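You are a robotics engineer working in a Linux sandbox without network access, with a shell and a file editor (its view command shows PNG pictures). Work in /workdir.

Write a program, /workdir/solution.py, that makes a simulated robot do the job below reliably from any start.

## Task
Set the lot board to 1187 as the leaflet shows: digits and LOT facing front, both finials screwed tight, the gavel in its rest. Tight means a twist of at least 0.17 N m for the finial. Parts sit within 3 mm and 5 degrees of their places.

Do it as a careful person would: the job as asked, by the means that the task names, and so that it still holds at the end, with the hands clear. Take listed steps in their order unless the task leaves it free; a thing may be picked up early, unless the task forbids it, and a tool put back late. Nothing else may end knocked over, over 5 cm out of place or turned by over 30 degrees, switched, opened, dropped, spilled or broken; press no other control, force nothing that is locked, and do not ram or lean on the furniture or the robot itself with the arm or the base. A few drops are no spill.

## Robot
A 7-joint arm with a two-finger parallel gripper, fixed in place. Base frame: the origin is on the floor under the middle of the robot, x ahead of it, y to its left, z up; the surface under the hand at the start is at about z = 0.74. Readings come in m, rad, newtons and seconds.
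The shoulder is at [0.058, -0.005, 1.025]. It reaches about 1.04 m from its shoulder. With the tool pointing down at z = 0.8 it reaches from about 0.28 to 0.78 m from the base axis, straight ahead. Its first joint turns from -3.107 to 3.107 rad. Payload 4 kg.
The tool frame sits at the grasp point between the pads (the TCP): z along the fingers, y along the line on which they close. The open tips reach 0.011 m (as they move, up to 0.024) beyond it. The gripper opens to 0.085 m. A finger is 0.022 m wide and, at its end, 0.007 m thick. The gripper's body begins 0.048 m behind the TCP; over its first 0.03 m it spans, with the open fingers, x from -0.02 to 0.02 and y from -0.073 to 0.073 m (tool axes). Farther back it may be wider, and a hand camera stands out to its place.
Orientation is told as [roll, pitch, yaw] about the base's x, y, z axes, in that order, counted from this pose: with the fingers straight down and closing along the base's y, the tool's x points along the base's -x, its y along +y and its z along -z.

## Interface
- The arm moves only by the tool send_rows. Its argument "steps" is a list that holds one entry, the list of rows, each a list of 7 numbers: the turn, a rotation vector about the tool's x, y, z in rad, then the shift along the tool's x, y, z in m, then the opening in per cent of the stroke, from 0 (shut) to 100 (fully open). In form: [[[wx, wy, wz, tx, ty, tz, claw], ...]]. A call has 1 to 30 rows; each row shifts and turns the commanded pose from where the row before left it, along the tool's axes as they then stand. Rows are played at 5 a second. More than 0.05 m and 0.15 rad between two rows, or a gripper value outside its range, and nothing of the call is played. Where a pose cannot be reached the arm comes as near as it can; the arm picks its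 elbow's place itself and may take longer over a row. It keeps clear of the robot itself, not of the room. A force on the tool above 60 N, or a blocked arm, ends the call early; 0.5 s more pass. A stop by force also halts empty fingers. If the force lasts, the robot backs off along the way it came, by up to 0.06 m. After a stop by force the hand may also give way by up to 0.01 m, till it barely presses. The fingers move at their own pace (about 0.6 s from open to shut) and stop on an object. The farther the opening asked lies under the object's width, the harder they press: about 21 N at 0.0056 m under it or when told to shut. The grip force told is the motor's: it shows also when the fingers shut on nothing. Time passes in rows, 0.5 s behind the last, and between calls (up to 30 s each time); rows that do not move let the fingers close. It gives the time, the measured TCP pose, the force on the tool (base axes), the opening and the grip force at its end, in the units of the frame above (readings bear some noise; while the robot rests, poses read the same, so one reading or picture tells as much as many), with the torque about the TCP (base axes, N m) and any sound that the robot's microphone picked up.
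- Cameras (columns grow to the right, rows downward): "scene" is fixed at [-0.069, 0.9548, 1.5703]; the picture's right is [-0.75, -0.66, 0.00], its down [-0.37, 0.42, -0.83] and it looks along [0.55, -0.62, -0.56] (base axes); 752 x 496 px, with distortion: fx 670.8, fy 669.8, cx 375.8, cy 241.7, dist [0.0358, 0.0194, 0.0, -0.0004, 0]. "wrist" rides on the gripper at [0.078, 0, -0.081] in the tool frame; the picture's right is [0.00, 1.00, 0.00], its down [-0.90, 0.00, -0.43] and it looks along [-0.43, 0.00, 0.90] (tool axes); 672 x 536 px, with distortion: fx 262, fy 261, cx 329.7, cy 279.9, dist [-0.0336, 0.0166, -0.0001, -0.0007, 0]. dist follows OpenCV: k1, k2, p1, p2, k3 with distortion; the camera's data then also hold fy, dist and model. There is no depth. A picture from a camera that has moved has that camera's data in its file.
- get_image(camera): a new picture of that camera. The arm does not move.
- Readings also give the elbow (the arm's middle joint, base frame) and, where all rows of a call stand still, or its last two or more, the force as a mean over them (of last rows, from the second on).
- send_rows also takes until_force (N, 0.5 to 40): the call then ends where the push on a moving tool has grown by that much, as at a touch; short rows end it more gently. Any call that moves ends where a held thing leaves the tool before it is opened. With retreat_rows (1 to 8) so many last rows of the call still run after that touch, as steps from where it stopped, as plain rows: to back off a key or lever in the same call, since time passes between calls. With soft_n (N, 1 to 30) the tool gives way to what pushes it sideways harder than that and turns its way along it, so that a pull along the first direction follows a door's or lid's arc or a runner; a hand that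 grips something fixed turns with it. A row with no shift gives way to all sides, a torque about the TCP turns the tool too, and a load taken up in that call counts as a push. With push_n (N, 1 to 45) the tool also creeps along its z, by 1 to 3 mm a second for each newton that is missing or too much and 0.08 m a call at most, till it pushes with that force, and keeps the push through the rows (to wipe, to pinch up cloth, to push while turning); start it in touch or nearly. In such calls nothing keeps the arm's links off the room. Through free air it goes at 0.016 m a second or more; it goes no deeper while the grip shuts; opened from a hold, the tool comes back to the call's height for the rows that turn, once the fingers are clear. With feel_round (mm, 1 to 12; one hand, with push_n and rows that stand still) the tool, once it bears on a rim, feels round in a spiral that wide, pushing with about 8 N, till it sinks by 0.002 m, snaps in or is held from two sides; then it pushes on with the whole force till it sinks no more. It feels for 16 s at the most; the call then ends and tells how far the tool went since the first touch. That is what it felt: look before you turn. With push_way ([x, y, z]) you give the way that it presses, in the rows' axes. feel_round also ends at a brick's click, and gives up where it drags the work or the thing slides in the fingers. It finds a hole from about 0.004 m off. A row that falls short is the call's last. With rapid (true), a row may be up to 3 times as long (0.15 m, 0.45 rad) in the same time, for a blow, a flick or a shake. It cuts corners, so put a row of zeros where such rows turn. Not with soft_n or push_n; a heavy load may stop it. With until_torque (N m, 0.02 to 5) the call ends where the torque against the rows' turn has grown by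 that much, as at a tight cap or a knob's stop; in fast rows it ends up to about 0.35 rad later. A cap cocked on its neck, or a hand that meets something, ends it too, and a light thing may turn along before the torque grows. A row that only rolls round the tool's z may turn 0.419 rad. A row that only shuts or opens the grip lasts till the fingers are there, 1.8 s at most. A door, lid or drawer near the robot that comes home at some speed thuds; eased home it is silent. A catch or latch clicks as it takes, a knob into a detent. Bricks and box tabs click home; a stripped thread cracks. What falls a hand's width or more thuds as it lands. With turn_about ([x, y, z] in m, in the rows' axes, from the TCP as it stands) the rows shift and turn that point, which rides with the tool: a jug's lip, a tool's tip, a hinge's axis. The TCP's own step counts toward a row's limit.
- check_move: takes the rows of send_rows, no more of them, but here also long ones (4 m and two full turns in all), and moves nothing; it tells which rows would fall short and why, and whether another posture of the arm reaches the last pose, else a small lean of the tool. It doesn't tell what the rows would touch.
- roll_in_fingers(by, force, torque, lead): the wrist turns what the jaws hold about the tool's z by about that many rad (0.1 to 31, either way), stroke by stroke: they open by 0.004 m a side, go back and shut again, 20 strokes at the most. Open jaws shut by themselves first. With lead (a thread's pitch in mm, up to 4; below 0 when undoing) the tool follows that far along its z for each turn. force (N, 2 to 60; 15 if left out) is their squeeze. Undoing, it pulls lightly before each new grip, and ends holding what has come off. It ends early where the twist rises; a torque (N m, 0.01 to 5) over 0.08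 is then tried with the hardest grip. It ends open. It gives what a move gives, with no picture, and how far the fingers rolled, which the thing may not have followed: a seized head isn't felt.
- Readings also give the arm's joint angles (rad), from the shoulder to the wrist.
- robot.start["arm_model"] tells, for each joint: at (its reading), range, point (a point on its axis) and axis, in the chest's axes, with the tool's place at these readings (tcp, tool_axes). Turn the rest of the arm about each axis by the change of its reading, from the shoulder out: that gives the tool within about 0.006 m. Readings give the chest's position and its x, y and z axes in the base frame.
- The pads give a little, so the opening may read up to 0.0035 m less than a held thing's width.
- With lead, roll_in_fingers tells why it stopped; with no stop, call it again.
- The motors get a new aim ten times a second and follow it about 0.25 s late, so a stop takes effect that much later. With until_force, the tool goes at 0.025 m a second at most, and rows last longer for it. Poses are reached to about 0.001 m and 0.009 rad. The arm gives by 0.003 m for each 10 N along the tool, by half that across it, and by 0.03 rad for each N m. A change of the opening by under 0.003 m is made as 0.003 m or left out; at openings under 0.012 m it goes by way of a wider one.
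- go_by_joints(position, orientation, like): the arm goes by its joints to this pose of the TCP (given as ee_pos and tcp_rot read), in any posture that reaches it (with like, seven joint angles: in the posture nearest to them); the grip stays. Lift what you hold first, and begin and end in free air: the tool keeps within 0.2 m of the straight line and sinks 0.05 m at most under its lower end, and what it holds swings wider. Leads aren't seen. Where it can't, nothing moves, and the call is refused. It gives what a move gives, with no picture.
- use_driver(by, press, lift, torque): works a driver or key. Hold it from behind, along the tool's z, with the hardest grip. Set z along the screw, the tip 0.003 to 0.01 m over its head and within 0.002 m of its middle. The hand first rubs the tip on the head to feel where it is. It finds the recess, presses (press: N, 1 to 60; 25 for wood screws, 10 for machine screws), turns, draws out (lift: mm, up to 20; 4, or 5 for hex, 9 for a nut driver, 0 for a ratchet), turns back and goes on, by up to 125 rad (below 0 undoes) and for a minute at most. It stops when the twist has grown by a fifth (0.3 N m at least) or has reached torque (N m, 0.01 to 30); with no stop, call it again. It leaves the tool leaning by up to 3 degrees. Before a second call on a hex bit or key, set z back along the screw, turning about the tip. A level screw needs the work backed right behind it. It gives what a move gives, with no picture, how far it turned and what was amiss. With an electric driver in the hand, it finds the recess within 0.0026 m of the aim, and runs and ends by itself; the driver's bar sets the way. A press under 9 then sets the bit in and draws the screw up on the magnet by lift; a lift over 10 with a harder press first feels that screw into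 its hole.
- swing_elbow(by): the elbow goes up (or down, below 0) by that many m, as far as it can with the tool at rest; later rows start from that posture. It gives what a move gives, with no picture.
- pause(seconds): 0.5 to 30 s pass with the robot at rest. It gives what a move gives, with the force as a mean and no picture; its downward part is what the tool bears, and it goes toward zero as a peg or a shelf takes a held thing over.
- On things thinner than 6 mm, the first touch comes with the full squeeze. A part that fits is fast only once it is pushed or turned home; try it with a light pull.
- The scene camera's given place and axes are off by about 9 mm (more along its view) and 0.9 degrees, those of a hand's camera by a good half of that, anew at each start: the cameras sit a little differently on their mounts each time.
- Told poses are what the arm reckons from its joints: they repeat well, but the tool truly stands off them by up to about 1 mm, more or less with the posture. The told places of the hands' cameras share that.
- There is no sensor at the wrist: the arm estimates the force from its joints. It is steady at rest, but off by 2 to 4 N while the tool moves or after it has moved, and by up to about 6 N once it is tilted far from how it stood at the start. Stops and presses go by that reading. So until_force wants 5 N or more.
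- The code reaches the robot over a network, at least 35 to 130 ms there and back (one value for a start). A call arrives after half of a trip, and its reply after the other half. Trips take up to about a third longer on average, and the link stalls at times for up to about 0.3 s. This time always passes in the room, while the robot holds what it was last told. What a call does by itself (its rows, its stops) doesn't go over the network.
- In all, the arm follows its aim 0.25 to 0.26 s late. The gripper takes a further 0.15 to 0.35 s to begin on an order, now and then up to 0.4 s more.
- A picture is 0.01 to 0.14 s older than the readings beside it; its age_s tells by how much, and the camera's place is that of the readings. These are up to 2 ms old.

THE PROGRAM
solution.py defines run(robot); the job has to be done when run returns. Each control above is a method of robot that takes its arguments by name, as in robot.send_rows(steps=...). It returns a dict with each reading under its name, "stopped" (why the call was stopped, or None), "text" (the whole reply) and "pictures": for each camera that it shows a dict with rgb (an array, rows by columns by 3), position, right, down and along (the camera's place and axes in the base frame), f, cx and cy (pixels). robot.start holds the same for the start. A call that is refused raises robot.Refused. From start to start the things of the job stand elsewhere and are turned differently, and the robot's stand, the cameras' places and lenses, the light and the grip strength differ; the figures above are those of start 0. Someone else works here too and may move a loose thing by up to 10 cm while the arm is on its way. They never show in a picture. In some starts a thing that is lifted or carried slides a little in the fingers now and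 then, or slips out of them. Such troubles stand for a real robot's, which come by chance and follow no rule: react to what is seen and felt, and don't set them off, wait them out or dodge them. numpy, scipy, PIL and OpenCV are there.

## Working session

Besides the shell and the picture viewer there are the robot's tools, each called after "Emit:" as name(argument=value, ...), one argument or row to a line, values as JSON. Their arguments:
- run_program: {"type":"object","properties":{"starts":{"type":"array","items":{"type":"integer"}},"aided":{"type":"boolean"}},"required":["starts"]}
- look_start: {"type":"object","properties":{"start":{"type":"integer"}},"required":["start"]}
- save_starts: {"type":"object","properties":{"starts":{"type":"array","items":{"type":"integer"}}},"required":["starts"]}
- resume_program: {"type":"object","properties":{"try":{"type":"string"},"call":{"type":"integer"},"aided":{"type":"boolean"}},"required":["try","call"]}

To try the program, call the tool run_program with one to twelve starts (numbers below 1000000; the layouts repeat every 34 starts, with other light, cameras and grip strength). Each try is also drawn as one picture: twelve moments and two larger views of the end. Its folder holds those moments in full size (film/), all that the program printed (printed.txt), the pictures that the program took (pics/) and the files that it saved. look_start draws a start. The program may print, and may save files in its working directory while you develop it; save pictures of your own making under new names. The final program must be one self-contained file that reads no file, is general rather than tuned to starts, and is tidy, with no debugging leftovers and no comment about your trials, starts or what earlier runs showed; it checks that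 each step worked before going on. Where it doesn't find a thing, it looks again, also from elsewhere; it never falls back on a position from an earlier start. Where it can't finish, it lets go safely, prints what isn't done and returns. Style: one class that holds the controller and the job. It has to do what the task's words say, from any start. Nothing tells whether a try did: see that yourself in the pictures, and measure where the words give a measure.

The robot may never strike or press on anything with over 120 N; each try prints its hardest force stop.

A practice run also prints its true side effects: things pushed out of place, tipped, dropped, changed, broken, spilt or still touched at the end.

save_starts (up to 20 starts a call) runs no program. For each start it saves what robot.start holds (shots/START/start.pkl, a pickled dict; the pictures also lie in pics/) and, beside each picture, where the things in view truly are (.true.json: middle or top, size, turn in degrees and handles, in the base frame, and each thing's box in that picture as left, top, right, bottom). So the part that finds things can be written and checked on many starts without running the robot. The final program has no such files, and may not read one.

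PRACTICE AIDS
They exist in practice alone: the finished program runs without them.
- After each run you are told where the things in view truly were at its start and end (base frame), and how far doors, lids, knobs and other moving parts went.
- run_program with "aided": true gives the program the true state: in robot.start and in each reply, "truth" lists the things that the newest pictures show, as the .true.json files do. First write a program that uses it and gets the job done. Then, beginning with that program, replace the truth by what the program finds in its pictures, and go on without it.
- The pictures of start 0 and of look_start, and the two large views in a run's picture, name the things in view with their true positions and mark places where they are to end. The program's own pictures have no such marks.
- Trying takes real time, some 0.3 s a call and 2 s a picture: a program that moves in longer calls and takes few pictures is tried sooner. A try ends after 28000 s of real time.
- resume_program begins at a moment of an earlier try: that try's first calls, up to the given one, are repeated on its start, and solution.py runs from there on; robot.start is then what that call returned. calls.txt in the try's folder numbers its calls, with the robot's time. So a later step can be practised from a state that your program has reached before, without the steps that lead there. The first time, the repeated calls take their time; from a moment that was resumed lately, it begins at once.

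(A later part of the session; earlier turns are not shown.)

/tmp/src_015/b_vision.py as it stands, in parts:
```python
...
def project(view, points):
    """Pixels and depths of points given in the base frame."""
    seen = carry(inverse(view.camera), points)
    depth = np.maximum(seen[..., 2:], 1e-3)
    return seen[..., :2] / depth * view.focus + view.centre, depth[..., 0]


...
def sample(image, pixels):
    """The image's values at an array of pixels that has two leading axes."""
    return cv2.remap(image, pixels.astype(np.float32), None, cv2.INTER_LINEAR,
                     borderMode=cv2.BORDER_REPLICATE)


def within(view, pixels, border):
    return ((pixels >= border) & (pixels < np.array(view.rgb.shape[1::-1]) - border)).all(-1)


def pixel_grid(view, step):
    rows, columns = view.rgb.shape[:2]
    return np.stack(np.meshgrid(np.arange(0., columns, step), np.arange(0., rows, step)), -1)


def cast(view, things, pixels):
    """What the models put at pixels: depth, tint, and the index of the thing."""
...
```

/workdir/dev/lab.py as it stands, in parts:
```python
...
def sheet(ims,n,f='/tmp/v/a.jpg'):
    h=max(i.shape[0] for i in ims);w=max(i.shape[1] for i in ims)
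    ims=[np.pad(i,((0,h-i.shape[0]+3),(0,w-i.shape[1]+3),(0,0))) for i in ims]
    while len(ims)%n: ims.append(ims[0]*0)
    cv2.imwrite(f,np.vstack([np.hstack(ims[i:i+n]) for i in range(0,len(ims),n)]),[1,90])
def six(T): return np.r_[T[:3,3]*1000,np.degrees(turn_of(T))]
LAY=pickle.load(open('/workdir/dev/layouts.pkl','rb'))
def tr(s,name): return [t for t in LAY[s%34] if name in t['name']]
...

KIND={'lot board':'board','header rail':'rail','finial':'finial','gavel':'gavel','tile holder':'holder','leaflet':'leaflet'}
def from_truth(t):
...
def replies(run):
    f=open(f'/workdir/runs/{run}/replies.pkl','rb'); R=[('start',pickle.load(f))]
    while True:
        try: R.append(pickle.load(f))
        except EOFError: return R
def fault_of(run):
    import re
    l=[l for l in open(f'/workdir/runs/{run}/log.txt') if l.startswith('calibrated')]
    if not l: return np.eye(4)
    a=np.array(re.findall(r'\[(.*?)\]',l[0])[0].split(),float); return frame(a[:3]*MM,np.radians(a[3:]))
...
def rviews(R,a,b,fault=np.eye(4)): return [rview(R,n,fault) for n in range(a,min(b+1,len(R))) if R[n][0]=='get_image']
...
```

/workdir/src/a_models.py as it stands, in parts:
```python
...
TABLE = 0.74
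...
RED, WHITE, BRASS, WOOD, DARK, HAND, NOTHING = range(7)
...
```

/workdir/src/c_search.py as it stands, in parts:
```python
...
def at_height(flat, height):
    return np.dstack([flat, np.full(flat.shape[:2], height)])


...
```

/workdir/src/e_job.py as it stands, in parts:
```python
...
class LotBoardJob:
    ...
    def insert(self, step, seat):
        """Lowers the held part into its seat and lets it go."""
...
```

View /tmp/v/a.jpg

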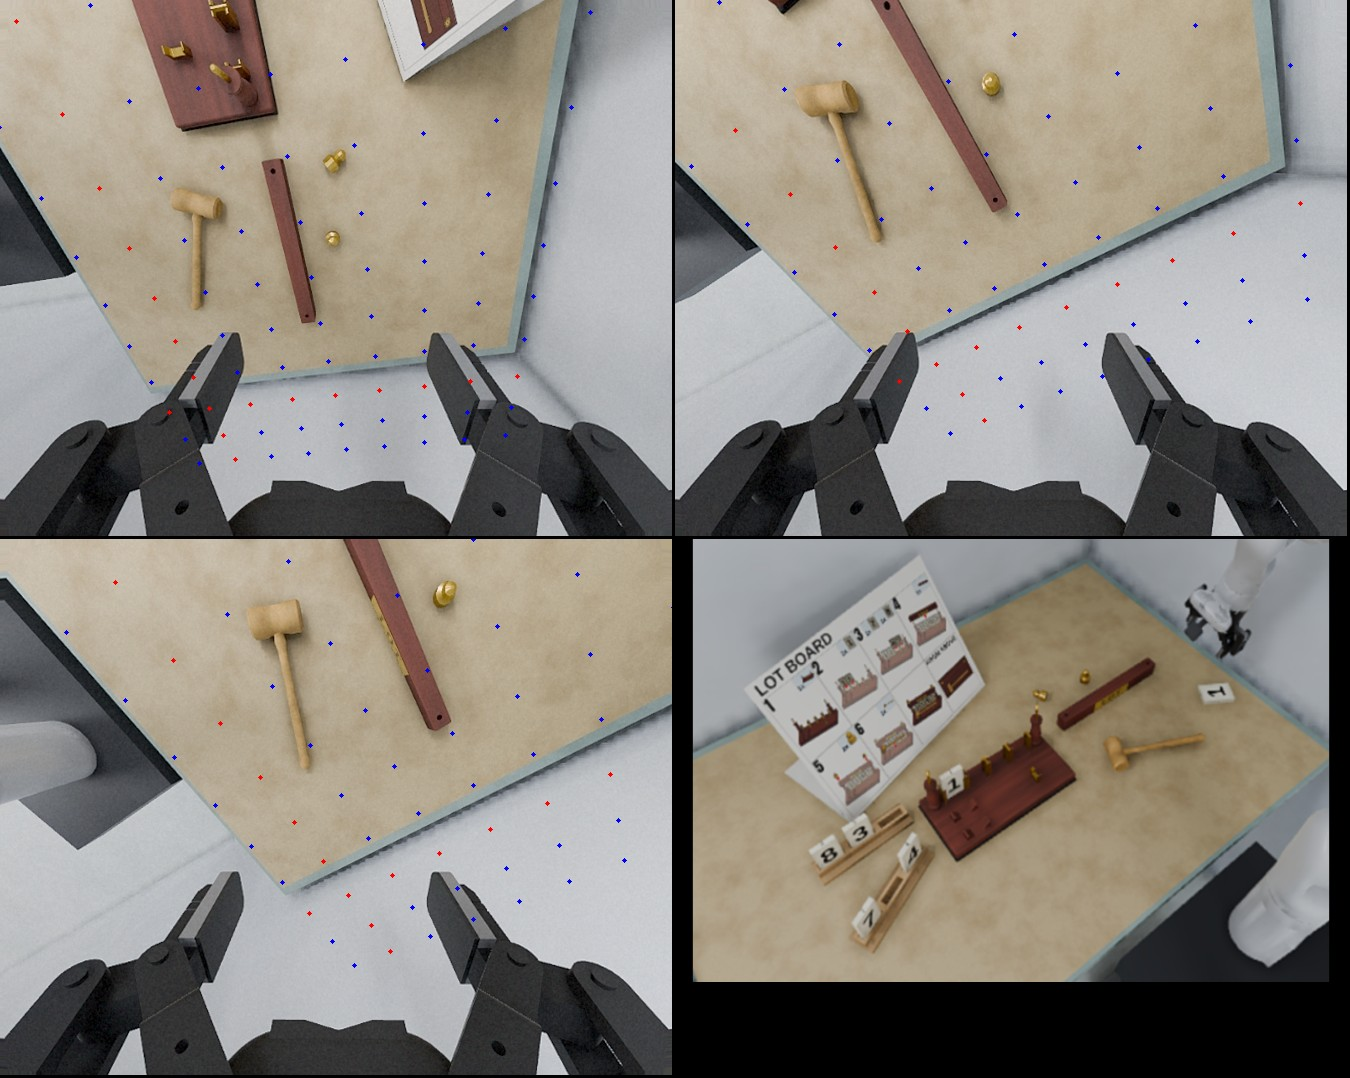

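```bash
cd /workdir && cat > /tmp/t.py <<'EOF'
import sys; sys.path.insert(0,'/workdir/dev')
from lab import *
import collections
print(collections.Counter(tuple(np.round(t['centre'][:2],2)) for s in range(34) for t in tr(s,'lot board')[:1]))
G=np.stack(np.meshgrid(np.arange(0.1,1.2,.004),np.arange(-.8,1.0,.004)),-1)
ims=[]
for run in ['025_start32','025_start19','025_start2','025_start4','023_start0','025_start13','023_start25','023_start26']:
    R=replies(run); F=fault_of(run); V=rviews(R,1,20,F)
    tot=0;cnt=1e-3
    for v in V:
        px,d=project(v,at_height(G,TABLE)); w=(within(v,px,2)&(d>.05)&(sample(cast(v,[],pixel_grid(v,4))[1].astype(np.float32),px/4)==NOTHING))[...,None]
        tot=tot+w*sample(v.rgb,px); cnt=cnt+w
    im=(tot/cnt).astype(np.uint8)[...,::-1].copy()
    b=tr(int(run.split('start')[1]),'lot board')[0]['centre']
    for x in(b[0]+.45,b[0]-.35): cv2.line(im,(int((x-.1)/.004),0),(int((x-.1)/.004),999),(0,0,255))
    for y in(b[1]-.65,b[1]+.65): cv2.line(im,(0,int((y+.8)/.004)),(999,int((y+.8)/.004)),(0,0,255))
    cv2.putText(im,'%s %.2f %.2f'%(run[4:],b[0],b[1]),(5,440),0,.5,(0,255,0)); ims.append(im)
sheet(ims,4)
EOF
rm -f /tmp/v/a.jpg; python3 /tmp/t.py
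```

```text
Counter({(np.float64(0.53), np.float64(0.05)): 7, (np.float64(0.58), np.float64(0.05)): 5, (np.float64(0.53), np.float64(0.1)): 4, (np.float64(0.63), np.float64(0.1)): 3, (np.float64(0.63), np.float64(0.05)): 2, (np.float64(0.58), np.float64(0.1)): 2, (np.float64(0.53), np.float64(0.15)): 2, (np.float64(0.58), np.float64(0.15)): 1, (np.float64(0.63), np.float64(0.0)): 1, (np.float64(0.63), np.float64(0.2)): 1, (np.float64(0.53), np.float64(0.2)): 1})Traceback (most recent call last):
  File "/tmp/t.py", line 14, in <module>
    b=tr(int(run.split('start')[1]),'lot board')[0]['centre']
      ~~~~~~~~~~~~~~~~~~~~~~~~~~~~~~~~~~~~~~~~~~^^^
IndexError: list index out of range
```

View /tmp/v/a.jpg

```text
The path /tmp/v/a.jpg does not exist. Please provide a valid path.
```

```bash
cd /workdir && sed -i "s/    b=tr(.*/    b=next(t for v in V for t in v.truth if 'board' in t['name'])['centre']/" /tmp/t.py && python3 /tmp/t.py | tail -1 | cut -c1-50
```

```text
Counter({(np.float64(0.53), np.float64(0.05)): 7, 
```

View /tmp/v/a.jpg

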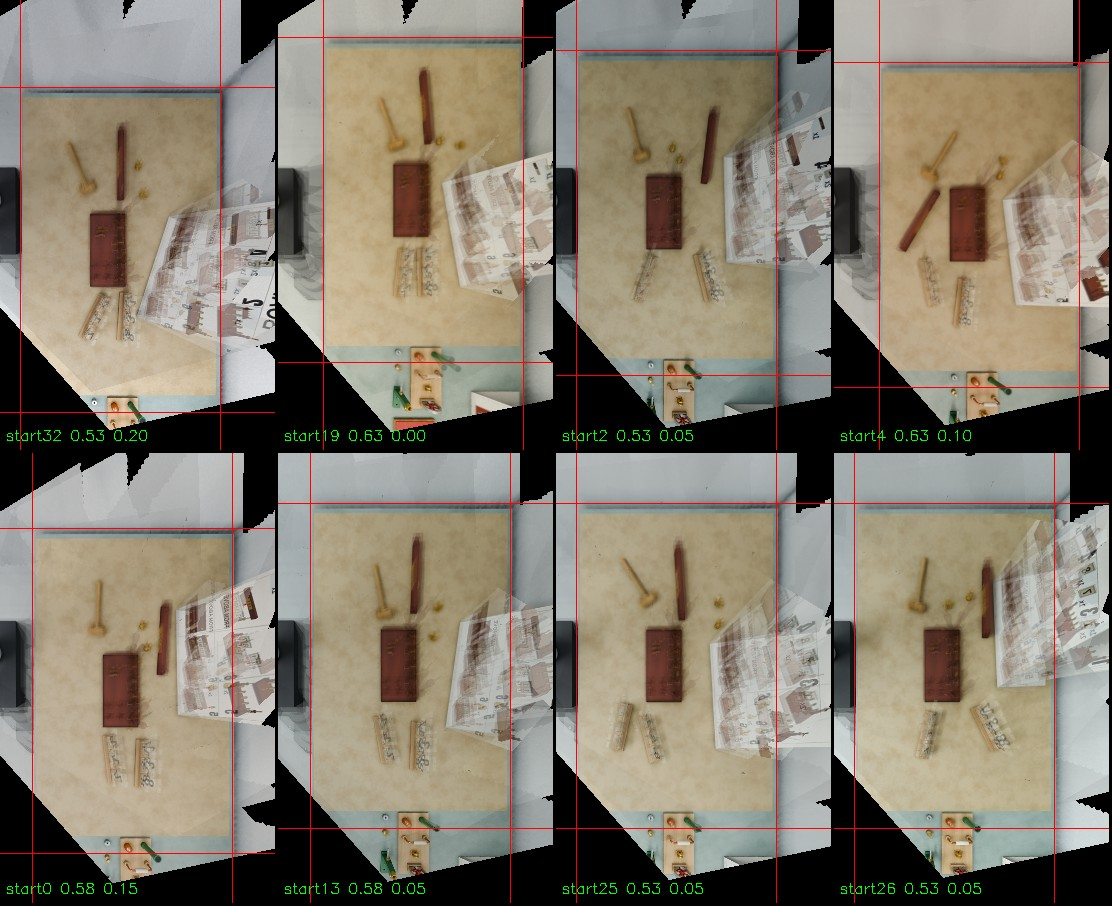

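```bash
cd /workdir && show(){ sed -n "/TESTDROP.*$2/,\$p" runs/025_start$1/log.txt | grep -v "stock.*\(tile\|board\|leaflet\|finial\)\|move #.* True\|refit_board\|swing_elbow" | cut -c1-${3:-200}; }; echo == 10; show 10 rail | head -24; echo == 13; show 13 rail | head -48
```

```text
== 10
TESTDROP #173 rail [632.3 -89.6 907.   -0.5   0.1   0.3]
   #174 send_rows heard: thud [-0.2, 0.0, 0.0] [0.03, -0.17, 0.01] 0.0343
SETBACK #176 in move the part slipped out of the fingers
  stock #195 gavel None 0.0 [548.9 -95.6 757.6   3.1  -0.2  -6.5]
  stock #195 rail None 0.52 [673.5 -74.9 755.   -0.   -0.  171.7]
      fit #199 study rail 0.91 [672.8 -75.1 755.   -0.   -0.  171.8] d [0.6 0.3 0.  0.  0.  0.1] ERR [ 0.8 -0.1  0. ] yaw -98.0 tilt 180
      fit #199 study rail 0.91 [672.8 -75.1 755.2  -1.   -0.  171.8] d [ 0.  -0.   0.2 -0.1  0.6 -0. ] ERR [ 0.8 -0.1  0.2] yaw -98.0 tilt 180
  studied #199 rail None 0.92 [672.8 -75.1 755.   -0.   -0.  171.8]
  plan header rail grasp [ 0. 30. 16.] [ 0.  0. -1.] gap 0.018 at [ 0.67 -0.1   0.77 -1.71  0.   -0.  ] to seat [ 0.62  0.13  0.87 -4.71 -0.   -0.  ]
      fit #203 pick rail 0.78 [672.8 -75.6 755.   -0.   -0.  171.7] d [ 0.   0.5  0.   0.   0.  -0.1] ERR [ 0.8 -0.6  0. ] yaw -98.0 tilt 180
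      fit #203 pick rail 0.88 [672.8 -75.4 755.   -0.   -0.  171.7] d [-0.   0.2  0.   0.   0.  -0.1] ERR [ 0.8 -0.4  0. ] yaw -98.0 tilt 180
  picked #207 0.026 25.1
      grip #210 1.00 [621.   99.8 914.1  -0.2   0.1  -0.1] d [-0.7 -0.  -0.1  0.  -0.1  0.1] ERR [0.  0.8 0.1] yaw 90.0 tilt 180
   #213 send_rows stopped in row 6: the force on the tool changed by as much as was asked; the commanded pose now lies on the row's line, as far along as the tool got [-1.2, -1.0, -1.4] [0.15, -0.13, 
      move #213 False [621.4 129.5 864.7] err [-0.6  0.8 39.4  1.6 -6.  -1.8] [-1.2, -1.0, -1.4] 0.026
   #214 send_rows the tool went since the first touch: [-0.0011, -0.0001, -0.0299] | stopped in row 3: it sank and bears again, or is held from two sides; the commanded pose is now the measured one [-
      fit #217 inspect rail 0.96 [621.7  99.7 851.4  -0.5   0.3   0.3] d [ 0.6 -0.   1.8 -0.5  0.3  0.3] ERR [ 1.7 -0.3  1.4] yaw 90.0 tilt 180
DONE #217 header rail t 373.1 real 706
      fit #222 study finial 0.73 [720.4 -86.3 747.   -0.    0.   -7.1] d [-1.   0.1  0.  -0.   0.  -6.6] ERR [ 0.4 -0.3  0. ] yaw -102.0 tilt 0
      fit #222 study finial 0.74 [720.2 -86.4 747.5   0.3  -0.1  -8.2] d [-0.1 -0.1  0.5  0.3 -0.1 -1. ] ERR [ 0.2 -0.4  0.5] yaw -102.0 tilt 0
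  studied #222 finial None 0.0 [720.4 -86.3 747.   -0.    0.   -7.1]
  plan left finial grasp [ 0.  0. 19.] [ 0.  0. -1.] gap 0.018 at [ 0.72 -0.09  0.77 -1.7  -0.    0.  ] to seat [ 0.62  0.22  0.9  -1.57 -0.   -0.  ]
      fit #226 pick finial 0.81 [720.4 -86.6 747.   -0.    0.   -7.8] d [ 0.1 -0.3 -0.  -0.  -0.  -0.7] ERR [ 0.4 -0.6  0. ] yaw -102.0 tilt 0
      fit #226 pick finial 0.74 [720.4 -86.3 747.   -0.    0.   -7.3] d [ 0.  -0.1  0.  -0.  -0.  -0.2] ERR [ 0.4 -0.3  0. ] yaw -102.0 tilt 0
== 13
TESTDROP #172 rail [624.8 -17.9 910.9  -0.1  -0.    0.5]
   #173 send_rows heard: thud [0.5, -1.0, -0.9] [0.08, 0.09, -0.04] 0.0339
SETBACK #175 in move the part slipped out of the fingers
  stock #194 gavel None 0.0 [ 525.6 -153.3  757.6    3.1   -0.3  -11.3]
  stock #194 rail None 0.48 [ 676.5   -9.7  753.  -126.8   -1.1 -126.8]
      fit #199 study rail 0.98 [ 676.1   -9.1  753.  -126.8   -1.  -126.8] d [ 0.  -0.6 -0.4 -0.1 -0.  -0. ] ERR [ 0.1 -0.1  0. ] yaw -89.0 tilt 90
      fit #199 study rail 0.98 [ 676.1   -9.2  753.7 -126.7   -1.  -126.8] d [0.7 0.1 0.  0.1 0.  0.1] ERR [ 0.1 -0.2  0.7] yaw -89.0 tilt 90
  studied #199 rail None 0.49 [676.1  -9.1 753.    0.7 -90.    0.7]
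  plan header rail grasp [  15. -115.    0.] [-1.  0. -0.] gap 0.01 at [ 0.68 -0.12  0.77 -1.55 -0.    0.  ] to rest [ 0.44 -0.08  0.77 -1.05  0.    0.  ]
      fit #202 pick rail 0.95 [676.2  -9.  753.    0.8 -90.    0.8] d [-0.   0.1 -0.   0.  -0.  -0. ] ERR [ 0.2 -0.   0. ] yaw -89.0 tilt 90
      fit #202 pick rail 0.97 [676.2  -9.1 753.    0.7 -90.    0.7] d [ 0.  0. -0.  0.  0.  0.] ERR [ 0.2 -0.1  0. ] yaw -89.0 tilt 90
  picked #206 0.0299 37.2
      grip #210 0.63 [380.4  20.3 783.8  21.9 -88.4  25.5] d [-4.3  0.1  0.2  0.3 -0.1  2.3] ERR [-0.6 -0.7 -4.2] yaw -60.0 tilt 90
      fit #219 study rail 1.00 [381.   18.9 753.   23.6 -87.7  23.6] d [ 0.  -1.4 -0.3  0.1 -0.   0. ] ERR [-0.  -1.1  0. ] yaw -60.0 tilt 90
      fit #219 study rail 1.00 [380.8  19.3 753.5  23.4 -87.7  23.5] d [ 0.5  0.4  0.  -0.2  0.   0.1] ERR [-0.2 -0.7  0.5] yaw -60.0 tilt 90
  studied #219 rail None 0.49 [ 381.    18.9  753.  -110.3  -29.7 -110.3]
  plan header rail grasp [ 13. -16.   0.] [-0.71  0.71 -0.  ] gap 0.018 at [ 0.37  0.03  0.77 -1.05 -0.68 -0.39] to rest [ 0.38  0.01  0.89 -1.57  0.79 -0.  ]
      fit #224 pick rail 0.75 [ 380.8   19.8  753.  -110.4  -29.6 -110.4] d [ 0.  -0.9  0.3 -0.1  0.  -0. ] ERR [-0.2 -0.2  0. ] yaw -60.0 tilt 90
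      fit #224 pick rail 0.62 [ 380.9   19.5  753.  -110.4  -29.6 -110.4] d [ 0.  -0.5  0.2 -0.1  0.  -0. ] ERR [-0.1 -0.5  0. ] yaw -60.0 tilt 90
  picked #228 0.0299 37.8
SETBACK #234 in measure_grip the rail can't be made out in the fingers
      fit #244 study rail 0.83 [380.1  20.  877.  -69.2  69.5 -69.5] d [ 0.  -0.   0.1 -0.   0.3 -0. ] ERR [ 0.1 -0.   0. ] yaw 90.0 tilt 90
      fit #244 study rail 0.83 [379.9  19.9 876.4 -69.1  69.7 -69.7] d [ 0.1  0.6 -0.2 -0.1  0.3 -0.1] ERR [-0.1 -0.1 -0.6] yaw 90.0 tilt 90
  studied #244 rail None 0.47 [380.1  20.  877.   69.2 -69.5 -69.5]
  plan header rail grasp [13. 16.  0.] [-0.71 -0.71 -0.  ] gap 0.018 at [ 0.38  0.01  0.89 -1.58  0.79 -0.  ] to rest [ 0.37  0.03  0.89 -4.19 -0.68 -0.39]
      fit #249 pick rail 1.00 [379.5  19.3 877.   69.2 -69.4 -69.4] d [ 0.7 -0.   0.6 -0.   0.1 -0. ] ERR [-0.5 -0.7 -0. ] yaw 90.0 tilt 90
      fit #249 pick rail 0.86 [379.7  19.7 877.   68.6 -70.4 -70.4] d [ 0.3 -0.   0.4 -0.  -1.2 -0. ] ERR [-0.3 -0.3 -0. ] yaw 90.0 tilt 90
  picked #253 0.0299 37.3
SETBACK #259 in measure_grip the rail can't be made out in the fingers
SETBACK #263 in travel there is no clear way for the hand
   #265 go_by_joints  [-0.5, -1.1, 0.0] [0.09, -0.14, -0.07] 0.0423
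  stock #284 gavel None 0.0 [ 525.6 -153.3  757.6    3.1   -0.3  -11.3]
  stock #284 rail None 0.47 [380.   20.  877.   52.4  90.7  90.7]
      fit #288 study rail 0.89 [379.1  20.5 877.   52.3  90.8  90.8] d [ 0.9 -0.  -0.5 -0.   0.2 -0. ] ERR [ 0.1 -0.5 -0. ] yaw -60.0 tilt 90
      fit #288 study rail 0.89 [379.   20.6 876.4  51.9  91.2  91.2] d [ 0.1 -0.6 -0.1 -0.   0.5 -0. ] ERR [-0.  -0.4 -0.6] yaw -60.0 tilt 90
  studied #288 rail None 0.47 [379.1  20.5 877.   52.3  90.8  90.8]
  plan header rail grasp [ 0. 17. 14.] [ 0.   -0.71 -0.71] gap 0.018 at [ 0.39  0.03  0.89 -2.61 -0.39  0.68] to rest [ 0.37 -0.23  0.77 -2.09  0.68 -0.39]
SETBACK #289 in travel there is no clear way for the hand
  stock #308 gavel None 0.0 [ 525.6 -153.3  757.6    3.1   -0.3  -11.3]
  stock #308 rail None 0.47 [379.1  20.5 877.   52.3  90.8  90.8]
      fit #312 study rail 0.89 [378.8  20.4 877.   52.3  90.8  90.8] d [ 0.1 -0.  -0.3 -0.  -0.1 -0. ] ERR [-0.2 -0.6 -0. ] yaw -60.0 tilt 90
      fit #312 study rail 0.89 [378.7  20.5 876.1  51.9  91.1  91.1] d [ 0.1 -0.9 -0.1 -0.1  0.5 -0.1] ERR [-0.3 -0.5 -0.9] yaw -60.0 tilt 90
  studied #312 rail None 0.47 [378.8  20.4 877.   52.3  90.8  90.8]
  plan header rail grasp [ 0. 17. 14.] [ 0.   -0.71 -0.71] gap 0.018 at [ 0.39  0.03  0.89 -2.62 -0.39  0.68] to rest [ 0.37 -0.23  0.77 -2.09  0.68 -0.39]
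SETBACK #313 in travel there is no clear way for the hand
  stock #332 gavel None 0.0 [ 525.6 -153.3  757.6    3.1   -0.3  -11.3]
  stock #332 rail None 0.47 [378.8  20.4 877.   52.3  90.8  90.8]
      fit #336 study rail 0.88 [378.7  20.4 877.   51.8  91.3  91.3] d [ 0.  -0.  -0.2 -0.   0.7 -0. ] ERR [-0.3 -0.6 -0. ] yaw -60.0 tilt 90
```

```bash
cd /workdir && cat > /tmp/t.py <<'EOF'
import sys,glob; sys.path.insert(0,'/workdir/dev')
from lab import *
ims=[]
for s,box in((10,(150,90,560,400)),(13,(150,60,620,420)),(4,(150,90,560,400)),(17,(200,90,610,400)),(21,(250,60,660,370))):
    im=cv2.imread(sorted(glob.glob(f'runs/025_start{s}/film/*'))[-1]); x0,y0,x1,y1=box
    im=cv2.resize((255*(im[y0:y1,x0:x1]/255)**.7).astype(np.uint8),(560,424),interpolation=cv2.INTER_CUBIC); cv2.putText(im,str(s),(5,25),0,.8,(0,0,255),2); ims.append(im)
sheet(ims,3)
EOF
rm -f /tmp/v/a.jpg; python3 /tmp/t.py
```

```text
(no output)
```

View /tmp/v/a.jpg

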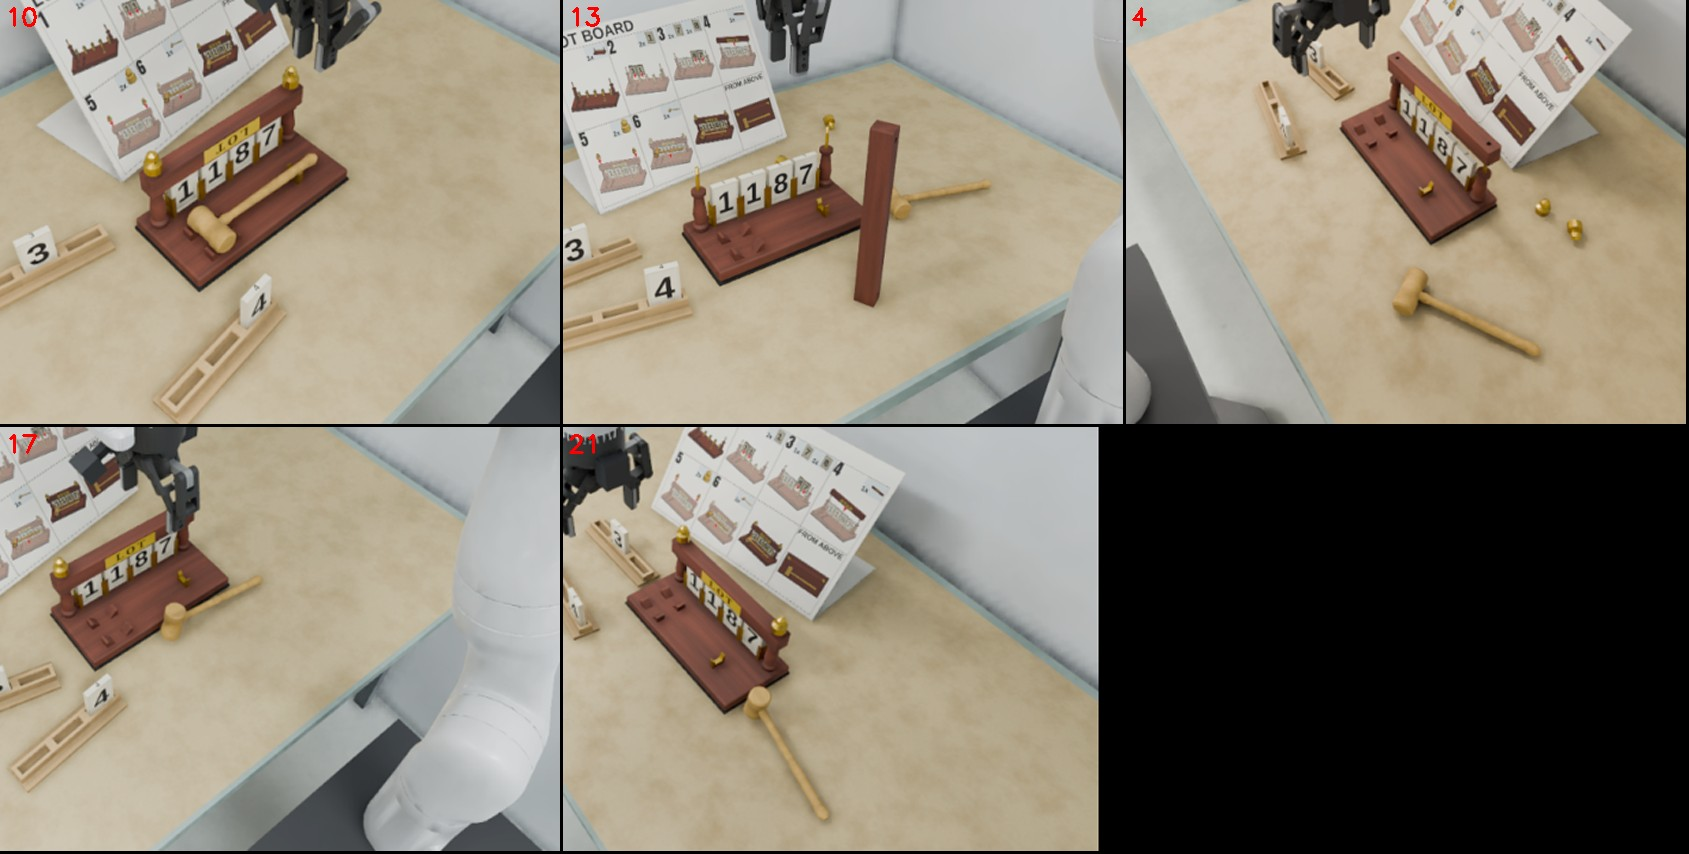

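```bash
cd /workdir && show(){ sed -n "/TESTDROP.*$2/,\$p" runs/025_start$1/log.txt | grep -v "stock.*\(tile\|board\|leaflet\|finial$4\)\|move #.* True\|refit_board\|swing_elbow\|fit.*pick" | cut -c1-${3:-200}; }; echo == 4; show 4 rail 180 '\|gavel' | head -60; echo == 17; show 17 gavel 180 | head -22; echo == 21; show 21 gavel 180 | head -8
```

```text
== 4
TESTDROP #162 rail [ 443.2   83.7  815.     0.3    0.3 -149.5]
SETBACK #165 in move the part slipped out of the fingers
  stock #184 rail None 0.67 [ 444.    84.1  755.     0.    -0.  -147.7]
      fit #188 study rail 0.81 [ 443.5   84.   755.     0.    -0.  -147.4] d [ 0.5 -0.2  0.   0.   0.   0.3] ERR [0.5 0.  0. ] yaw 122.0 tilt 0
      fit #188 study rail 0.85 [ 443.5   84.4  755.7    0.7    0.3 -147.7] d [-0.2 -0.3  0.7 -0.   0.6 -0.3] ERR [0.5 0.4 0.7] yaw 122.0 tilt 0
  studied #188 rail None 0.93 [ 443.5   84.   755.     0.    -0.  -147.4]
  plan header rail grasp [ 0. 30. 16.] [ 0.  0. -1.] gap 0.018 at [ 0.46  0.06  0.77 -1.   -0.   -0.  ] to seat [ 0.67  0.13  0.87 -4.71  0.    0.  ]
SETBACK #192 in pick the rail has moved
   #194 go_by_joints  [2.3, -0.6, 0.0] [-0.16, 0.32, 0.02] 0.0445
  stock #213 rail None 0.45 [ 357.3  123.7  755.    -0.     0.  -147.6]
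      fit #217 study rail 0.85 [ 357.5  123.8  755.    -0.    -0.  -147.8] d [-0.2  0.   0.   0.  -0.  -0.2] ERR [ 0.5 -1.2  0. ] yaw 122.0 tilt 0
      fit #217 study rail 0.89 [ 357.9  124.1  756.5   -2.1    0.2 -147.9] d [-0.5 -0.   1.5 -0.6 -1.4 -0.1] ERR [ 0.9 -0.9  1.5] yaw 122.0 tilt 0
  studied #217 rail None 0.48 [ 357.5  123.8  755.    -0.    -0.  -147.8]
  plan header rail grasp [ 0. 30. 16.] [ 0.  0. -1.] gap 0.018 at [ 0.37  0.1   0.77 -1.01 -0.   -0.  ] to seat [ 0.67  0.13  0.87 -4.71  0.    0.  ]
  picked #225 0.0258 24.2
      grip #229 0.98 [670.1 100.1 914.2   0.3   0.2   0.4] d [-0.3  0.   0.1  0.  -0.   0.1] ERR [0.1 1.1 0.2] yaw -90.0 tilt 0
   #232 send_rows stopped in row 6: the force on the tool changed by as much as was asked; the commanded pose now lies on the row's line, as far along as the tool got [2.6, -0.5, 1
      move #232 False [671.4 128.3 866.6] err [ 0.5  0.3 40.2  0.4  1.4  2.1] [2.6, -0.5, 1.0] 0.0258
   #233 send_rows the tool went since the first touch: [-0.0032, 0.0034, -0.0143] | stopped in row 3: it sank and bears again, or is held from two sides; the commanded pose is now 
   #234 send_rows stopped in row 8: the held thing left the tool; the commanded pose is now the measured one [2.6, -1.3, -2.5] [0.0, 0.51, 0.01] 0.0
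SETBACK #234 in move the part slipped out of the fingers
SETBACK #254 in choose the header rail is not to be seen
  stock #272 rail None 0.83 [666.5 100.4 880.4  -5.3  -0.9  -3.4]
      fit #277 study rail 0.82 [666.5  99.9 880.4  -5.3  -0.9  -3.3] d [-0.  -0.5 -0.   0.  -0.   0.1] ERR [-0.5 -0.1  0.4] yaw -94.0 tilt 5
      fit #277 study rail 0.83 [666.5  99.6 880.4  -5.    0.5  -3.5] d [ 0.1 -0.2  0.   0.3  1.4 -0.1] ERR [-0.5 -0.4  0.4] yaw -94.0 tilt 5
  studied #277 rail None 0.93 [666.5  99.9 880.4  -5.3  -0.9  -3.3]
  plan header rail grasp [  0. -30.  16.] [ 0.  0. -1.] gap 0.018 at [ 0.66  0.07  0.9  -1.63 -0.09 -0.01] to seat [ 0.67  0.07  0.87 -1.58  0.    0.  ]
   #284 send_rows stopped in row 9: the held thing left the tool; the commanded pose is now the measured one [3.3, -0.7, 0.6] [-0.06, 0.59, -0.06] 0.0
SETBACK #284 in move the part slipped out of the fingers
   #286 go_by_joints  [2.9, 0.2, -0.7] [-0.19, 0.39, 0.05] 0.0
SETBACK #305 in choose the header rail is not to be seen
SETBACK #323 in choose the header rail is not to be seen
  stock #341 rail None 0.05 [ 661.7  -22.9 1009.9  -87.9   -0.1   -0.2]
      fit #346 study rail 0.01 [ 661.   -23.9 1009.9  -87.9    0.1   -0.5] d [-0.6 -0.  -1.  -0.   0.3 -0. ] ERR [  -7.  -122.9  129.9] yaw -93.0 tilt 6
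      fit #346 study rail 0.02 [ 661.5  -23.5 1009.4  -88.7    0.1   -0.3] d [ 0.4  0.5  0.4 -0.7 -0.2  0.1] ERR [  -6.5 -122.5  129.4] yaw -93.0 tilt 6
SETBACK #346 in study the rail is not where it was
   #347 go_by_joints  [0.9, -0.4, 0.2] [-0.1, 0.12, 0.0] 0.0851
  stock #365 rail None 0.61 [668.5  98.9 878.9  -5.6  -4.   -3.1]
      fit #369 study rail 0.61 [667.2  99.8 878.9  -5.6  -4.1  -2.6] d [-1.3  0.8  0.2  0.  -0.1  0.6] ERR [-0.8  0.8 -1.1] yaw -93.0 tilt 6
      fit #369 study rail 0.77 [668.3  99.4 880.7  -5.1   0.1  -3.1] d [ 1.2 -0.6  1.7  0.4  4.2 -0.4] ERR [0.3 0.4 0.7] yaw -93.0 tilt 6
  studied #369 rail None 0.93 [668.3  99.4 880.7  -5.1   0.1  -3.1]
  plan header rail grasp [ 0. 30. 16.] [ 0.  0. -1.] gap 0.018 at [ 0.67  0.13  0.89 -1.63 -0.09  0.  ] to seat [ 0.67  0.13  0.87 -1.59  0.    0.  ]
      move #376 False [669.9 129.6 933.6] err [ -2.2  -0.  -25.2   0.2  -4.2  28. ] [3.8, 0.4, -18.9] 0.0258
      move #377 False [669.9 129.6 893.6] err [  0.3  -0.   16.5  16.   -3.1 -10.4] [-1.3, -1.0, -15.5] 0.0258
      move #379 False [669.9 134.6 964.9] err [  1.5   0.4   8.8 -15.2   5.9 -17.9] [1.7, -0.2, 0.1] 0.0445
SETBACK #379 in pick the rail is stuck
SETBACK #398 in choose the header rail is not to be seen
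   #399 go_by_joints  [2.7, -1.2, -0.9] [0.1, 0.4, -0.11] 0.0851
== 17
TESTDROP #369 gavel [499.1  60.8 816.7   0.7   0.3   5.1]
SETBACK #372 in move the part slipped out of the fingers
  stock #391 gavel None 0.0 [495.7  52.7 757.6   3.2   0.1   3.5]
      fit #397 study gavel 0.45 [501.6  53.9 757.6   3.2   0.1   3.5] d [ 5.9  0.8 -0.  -0.   0.   0. ] ERR [ 6.1  1.7 -8.4] yaw -86.0 tilt 40
      fit #397 study gavel 0.53 [501.1  53.  763.8   4.8 -10.5   2. ] d [ -0.6  -0.5   6.2   1.3 -10.6  -1.2] ERR [ 3.9  0.9 -4.4] yaw -86.0 tilt 40
  studied #397 gavel None 0.0 [501.1  53.  763.8   4.8 -10.5   2. ]
  plan gavel grasp [ 0.  0. 13.] [ 0.  0. -1.] gap 0.01 at [ 0.5   0.05  0.78 -1.54  0.09 -0.18] to rest [ 0.38 -0.14  0.77 -1.05  0.05  0.03]
SETBACK #407 in pick the fingers missed the gavel
  stock #426 gavel None 0.0 [492.4  49.  774.1   7.3  87.9   4.5]
      fit #430 study gavel 0.76 [493.7  49.5 774.1   7.9  87.8   3.9] d [ 0.1  0.5  1.2  0.8 -0.1 -0. ] ERR [-0.2 -0.2  0.2] yaw -92.0 tilt 92
      fit #430 study gavel 0.81 [492.6  49.3 775.    7.2  89.    4.6] d [-0.9 -0.1 -1.1 -0.8  1.2 -0.1] ERR [ 0.  -0.4  1.2] yaw -92.0 tilt 92
  studied #430 gavel None 0.0 [493.7  49.5 774.1   7.9  87.8   3.9]
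SETBACK #430 in plan there is no way to take the gavel
   #432 go_by_joints  [0.4, -0.8, -1.5] [0.16, -0.12, -0.06] 0.0848
  stock #450 gavel None 0.0 [493.7  49.5 774.1   7.9  87.8   3.9]
      fit #454 study gavel 0.77 [493.5  49.5 774.1   7.8  87.8   4. ] d [ 0.   0.1 -0.1 -0.2  0.   0. ] ERR [ 0.  -0.1  0.2] yaw -92.0 tilt 92
      fit #454 study gavel 0.82 [492.7  49.5 775.    7.3  87.9   4.6] d [-0.9  0.1 -0.8 -0.6  0.1  0.1] ERR [ 0.2 -0.2  1. ] yaw -92.0 tilt 92
  studied #454 gavel None 0.0 [493.5  49.5 774.1   7.8  87.8   4. ]
SETBACK #454 in plan there is no way to take the gavel
  stock #472 gavel None 0.0 [493.5  49.5 774.1   7.8  87.8   4. ]
      fit #476 study gavel 0.75 [494.   49.3 774.1   7.9  87.8   3.9] d [-0.  -0.2  0.4  0.2 -0.  -0. ] ERR [ 0.1 -0.3  0.2] yaw -92.0 tilt 92
      fit #476 study gavel 0.82 [493.1  49.4 775.2   7.5  87.7   4.6] d [-1.1  0.2 -0.9 -0.7 -0.1  0.2] ERR [ 0.4 -0.3  1.1] yaw -92.0 tilt 92
== 21
TESTDROP #317 gavel [ 558.7 -118.4  848.1    2.4    0.9   14.8]
SETBACK #320 in move the part slipped out of the fingers
   #322 go_by_joints  [-0.6, 0.7, -1.5] [-0.06, -0.02, -0.03] 0.0
  stock #341 gavel None 0.0 [ 602.4 -120.6  772.7   13.5   87.2   -2.3]
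      fit #345 study gavel 0.60 [ 604.2 -120.4  772.7   14.1   87.1   -3. ] d [ 0.1  0.5  1.7  0.8 -0.1 -0. ] ERR [ 0.3  0.5 -0.8] yaw -100.0 tilt 88
      fit #345 study gavel 0.72 [ 602.5 -120.6  775.    13.7   87.3   -1.8] d [-2.4 -0.3 -1.5 -0.9  0.3  0.5] ERR [0.2 0.  0.8] yaw -100.0 tilt 88
  studied #345 gavel None 0.0 [ 602.5 -120.6  775.    13.7   87.3   -1.8]
SETBACK #345 in plan there is no way to take the gavel
```

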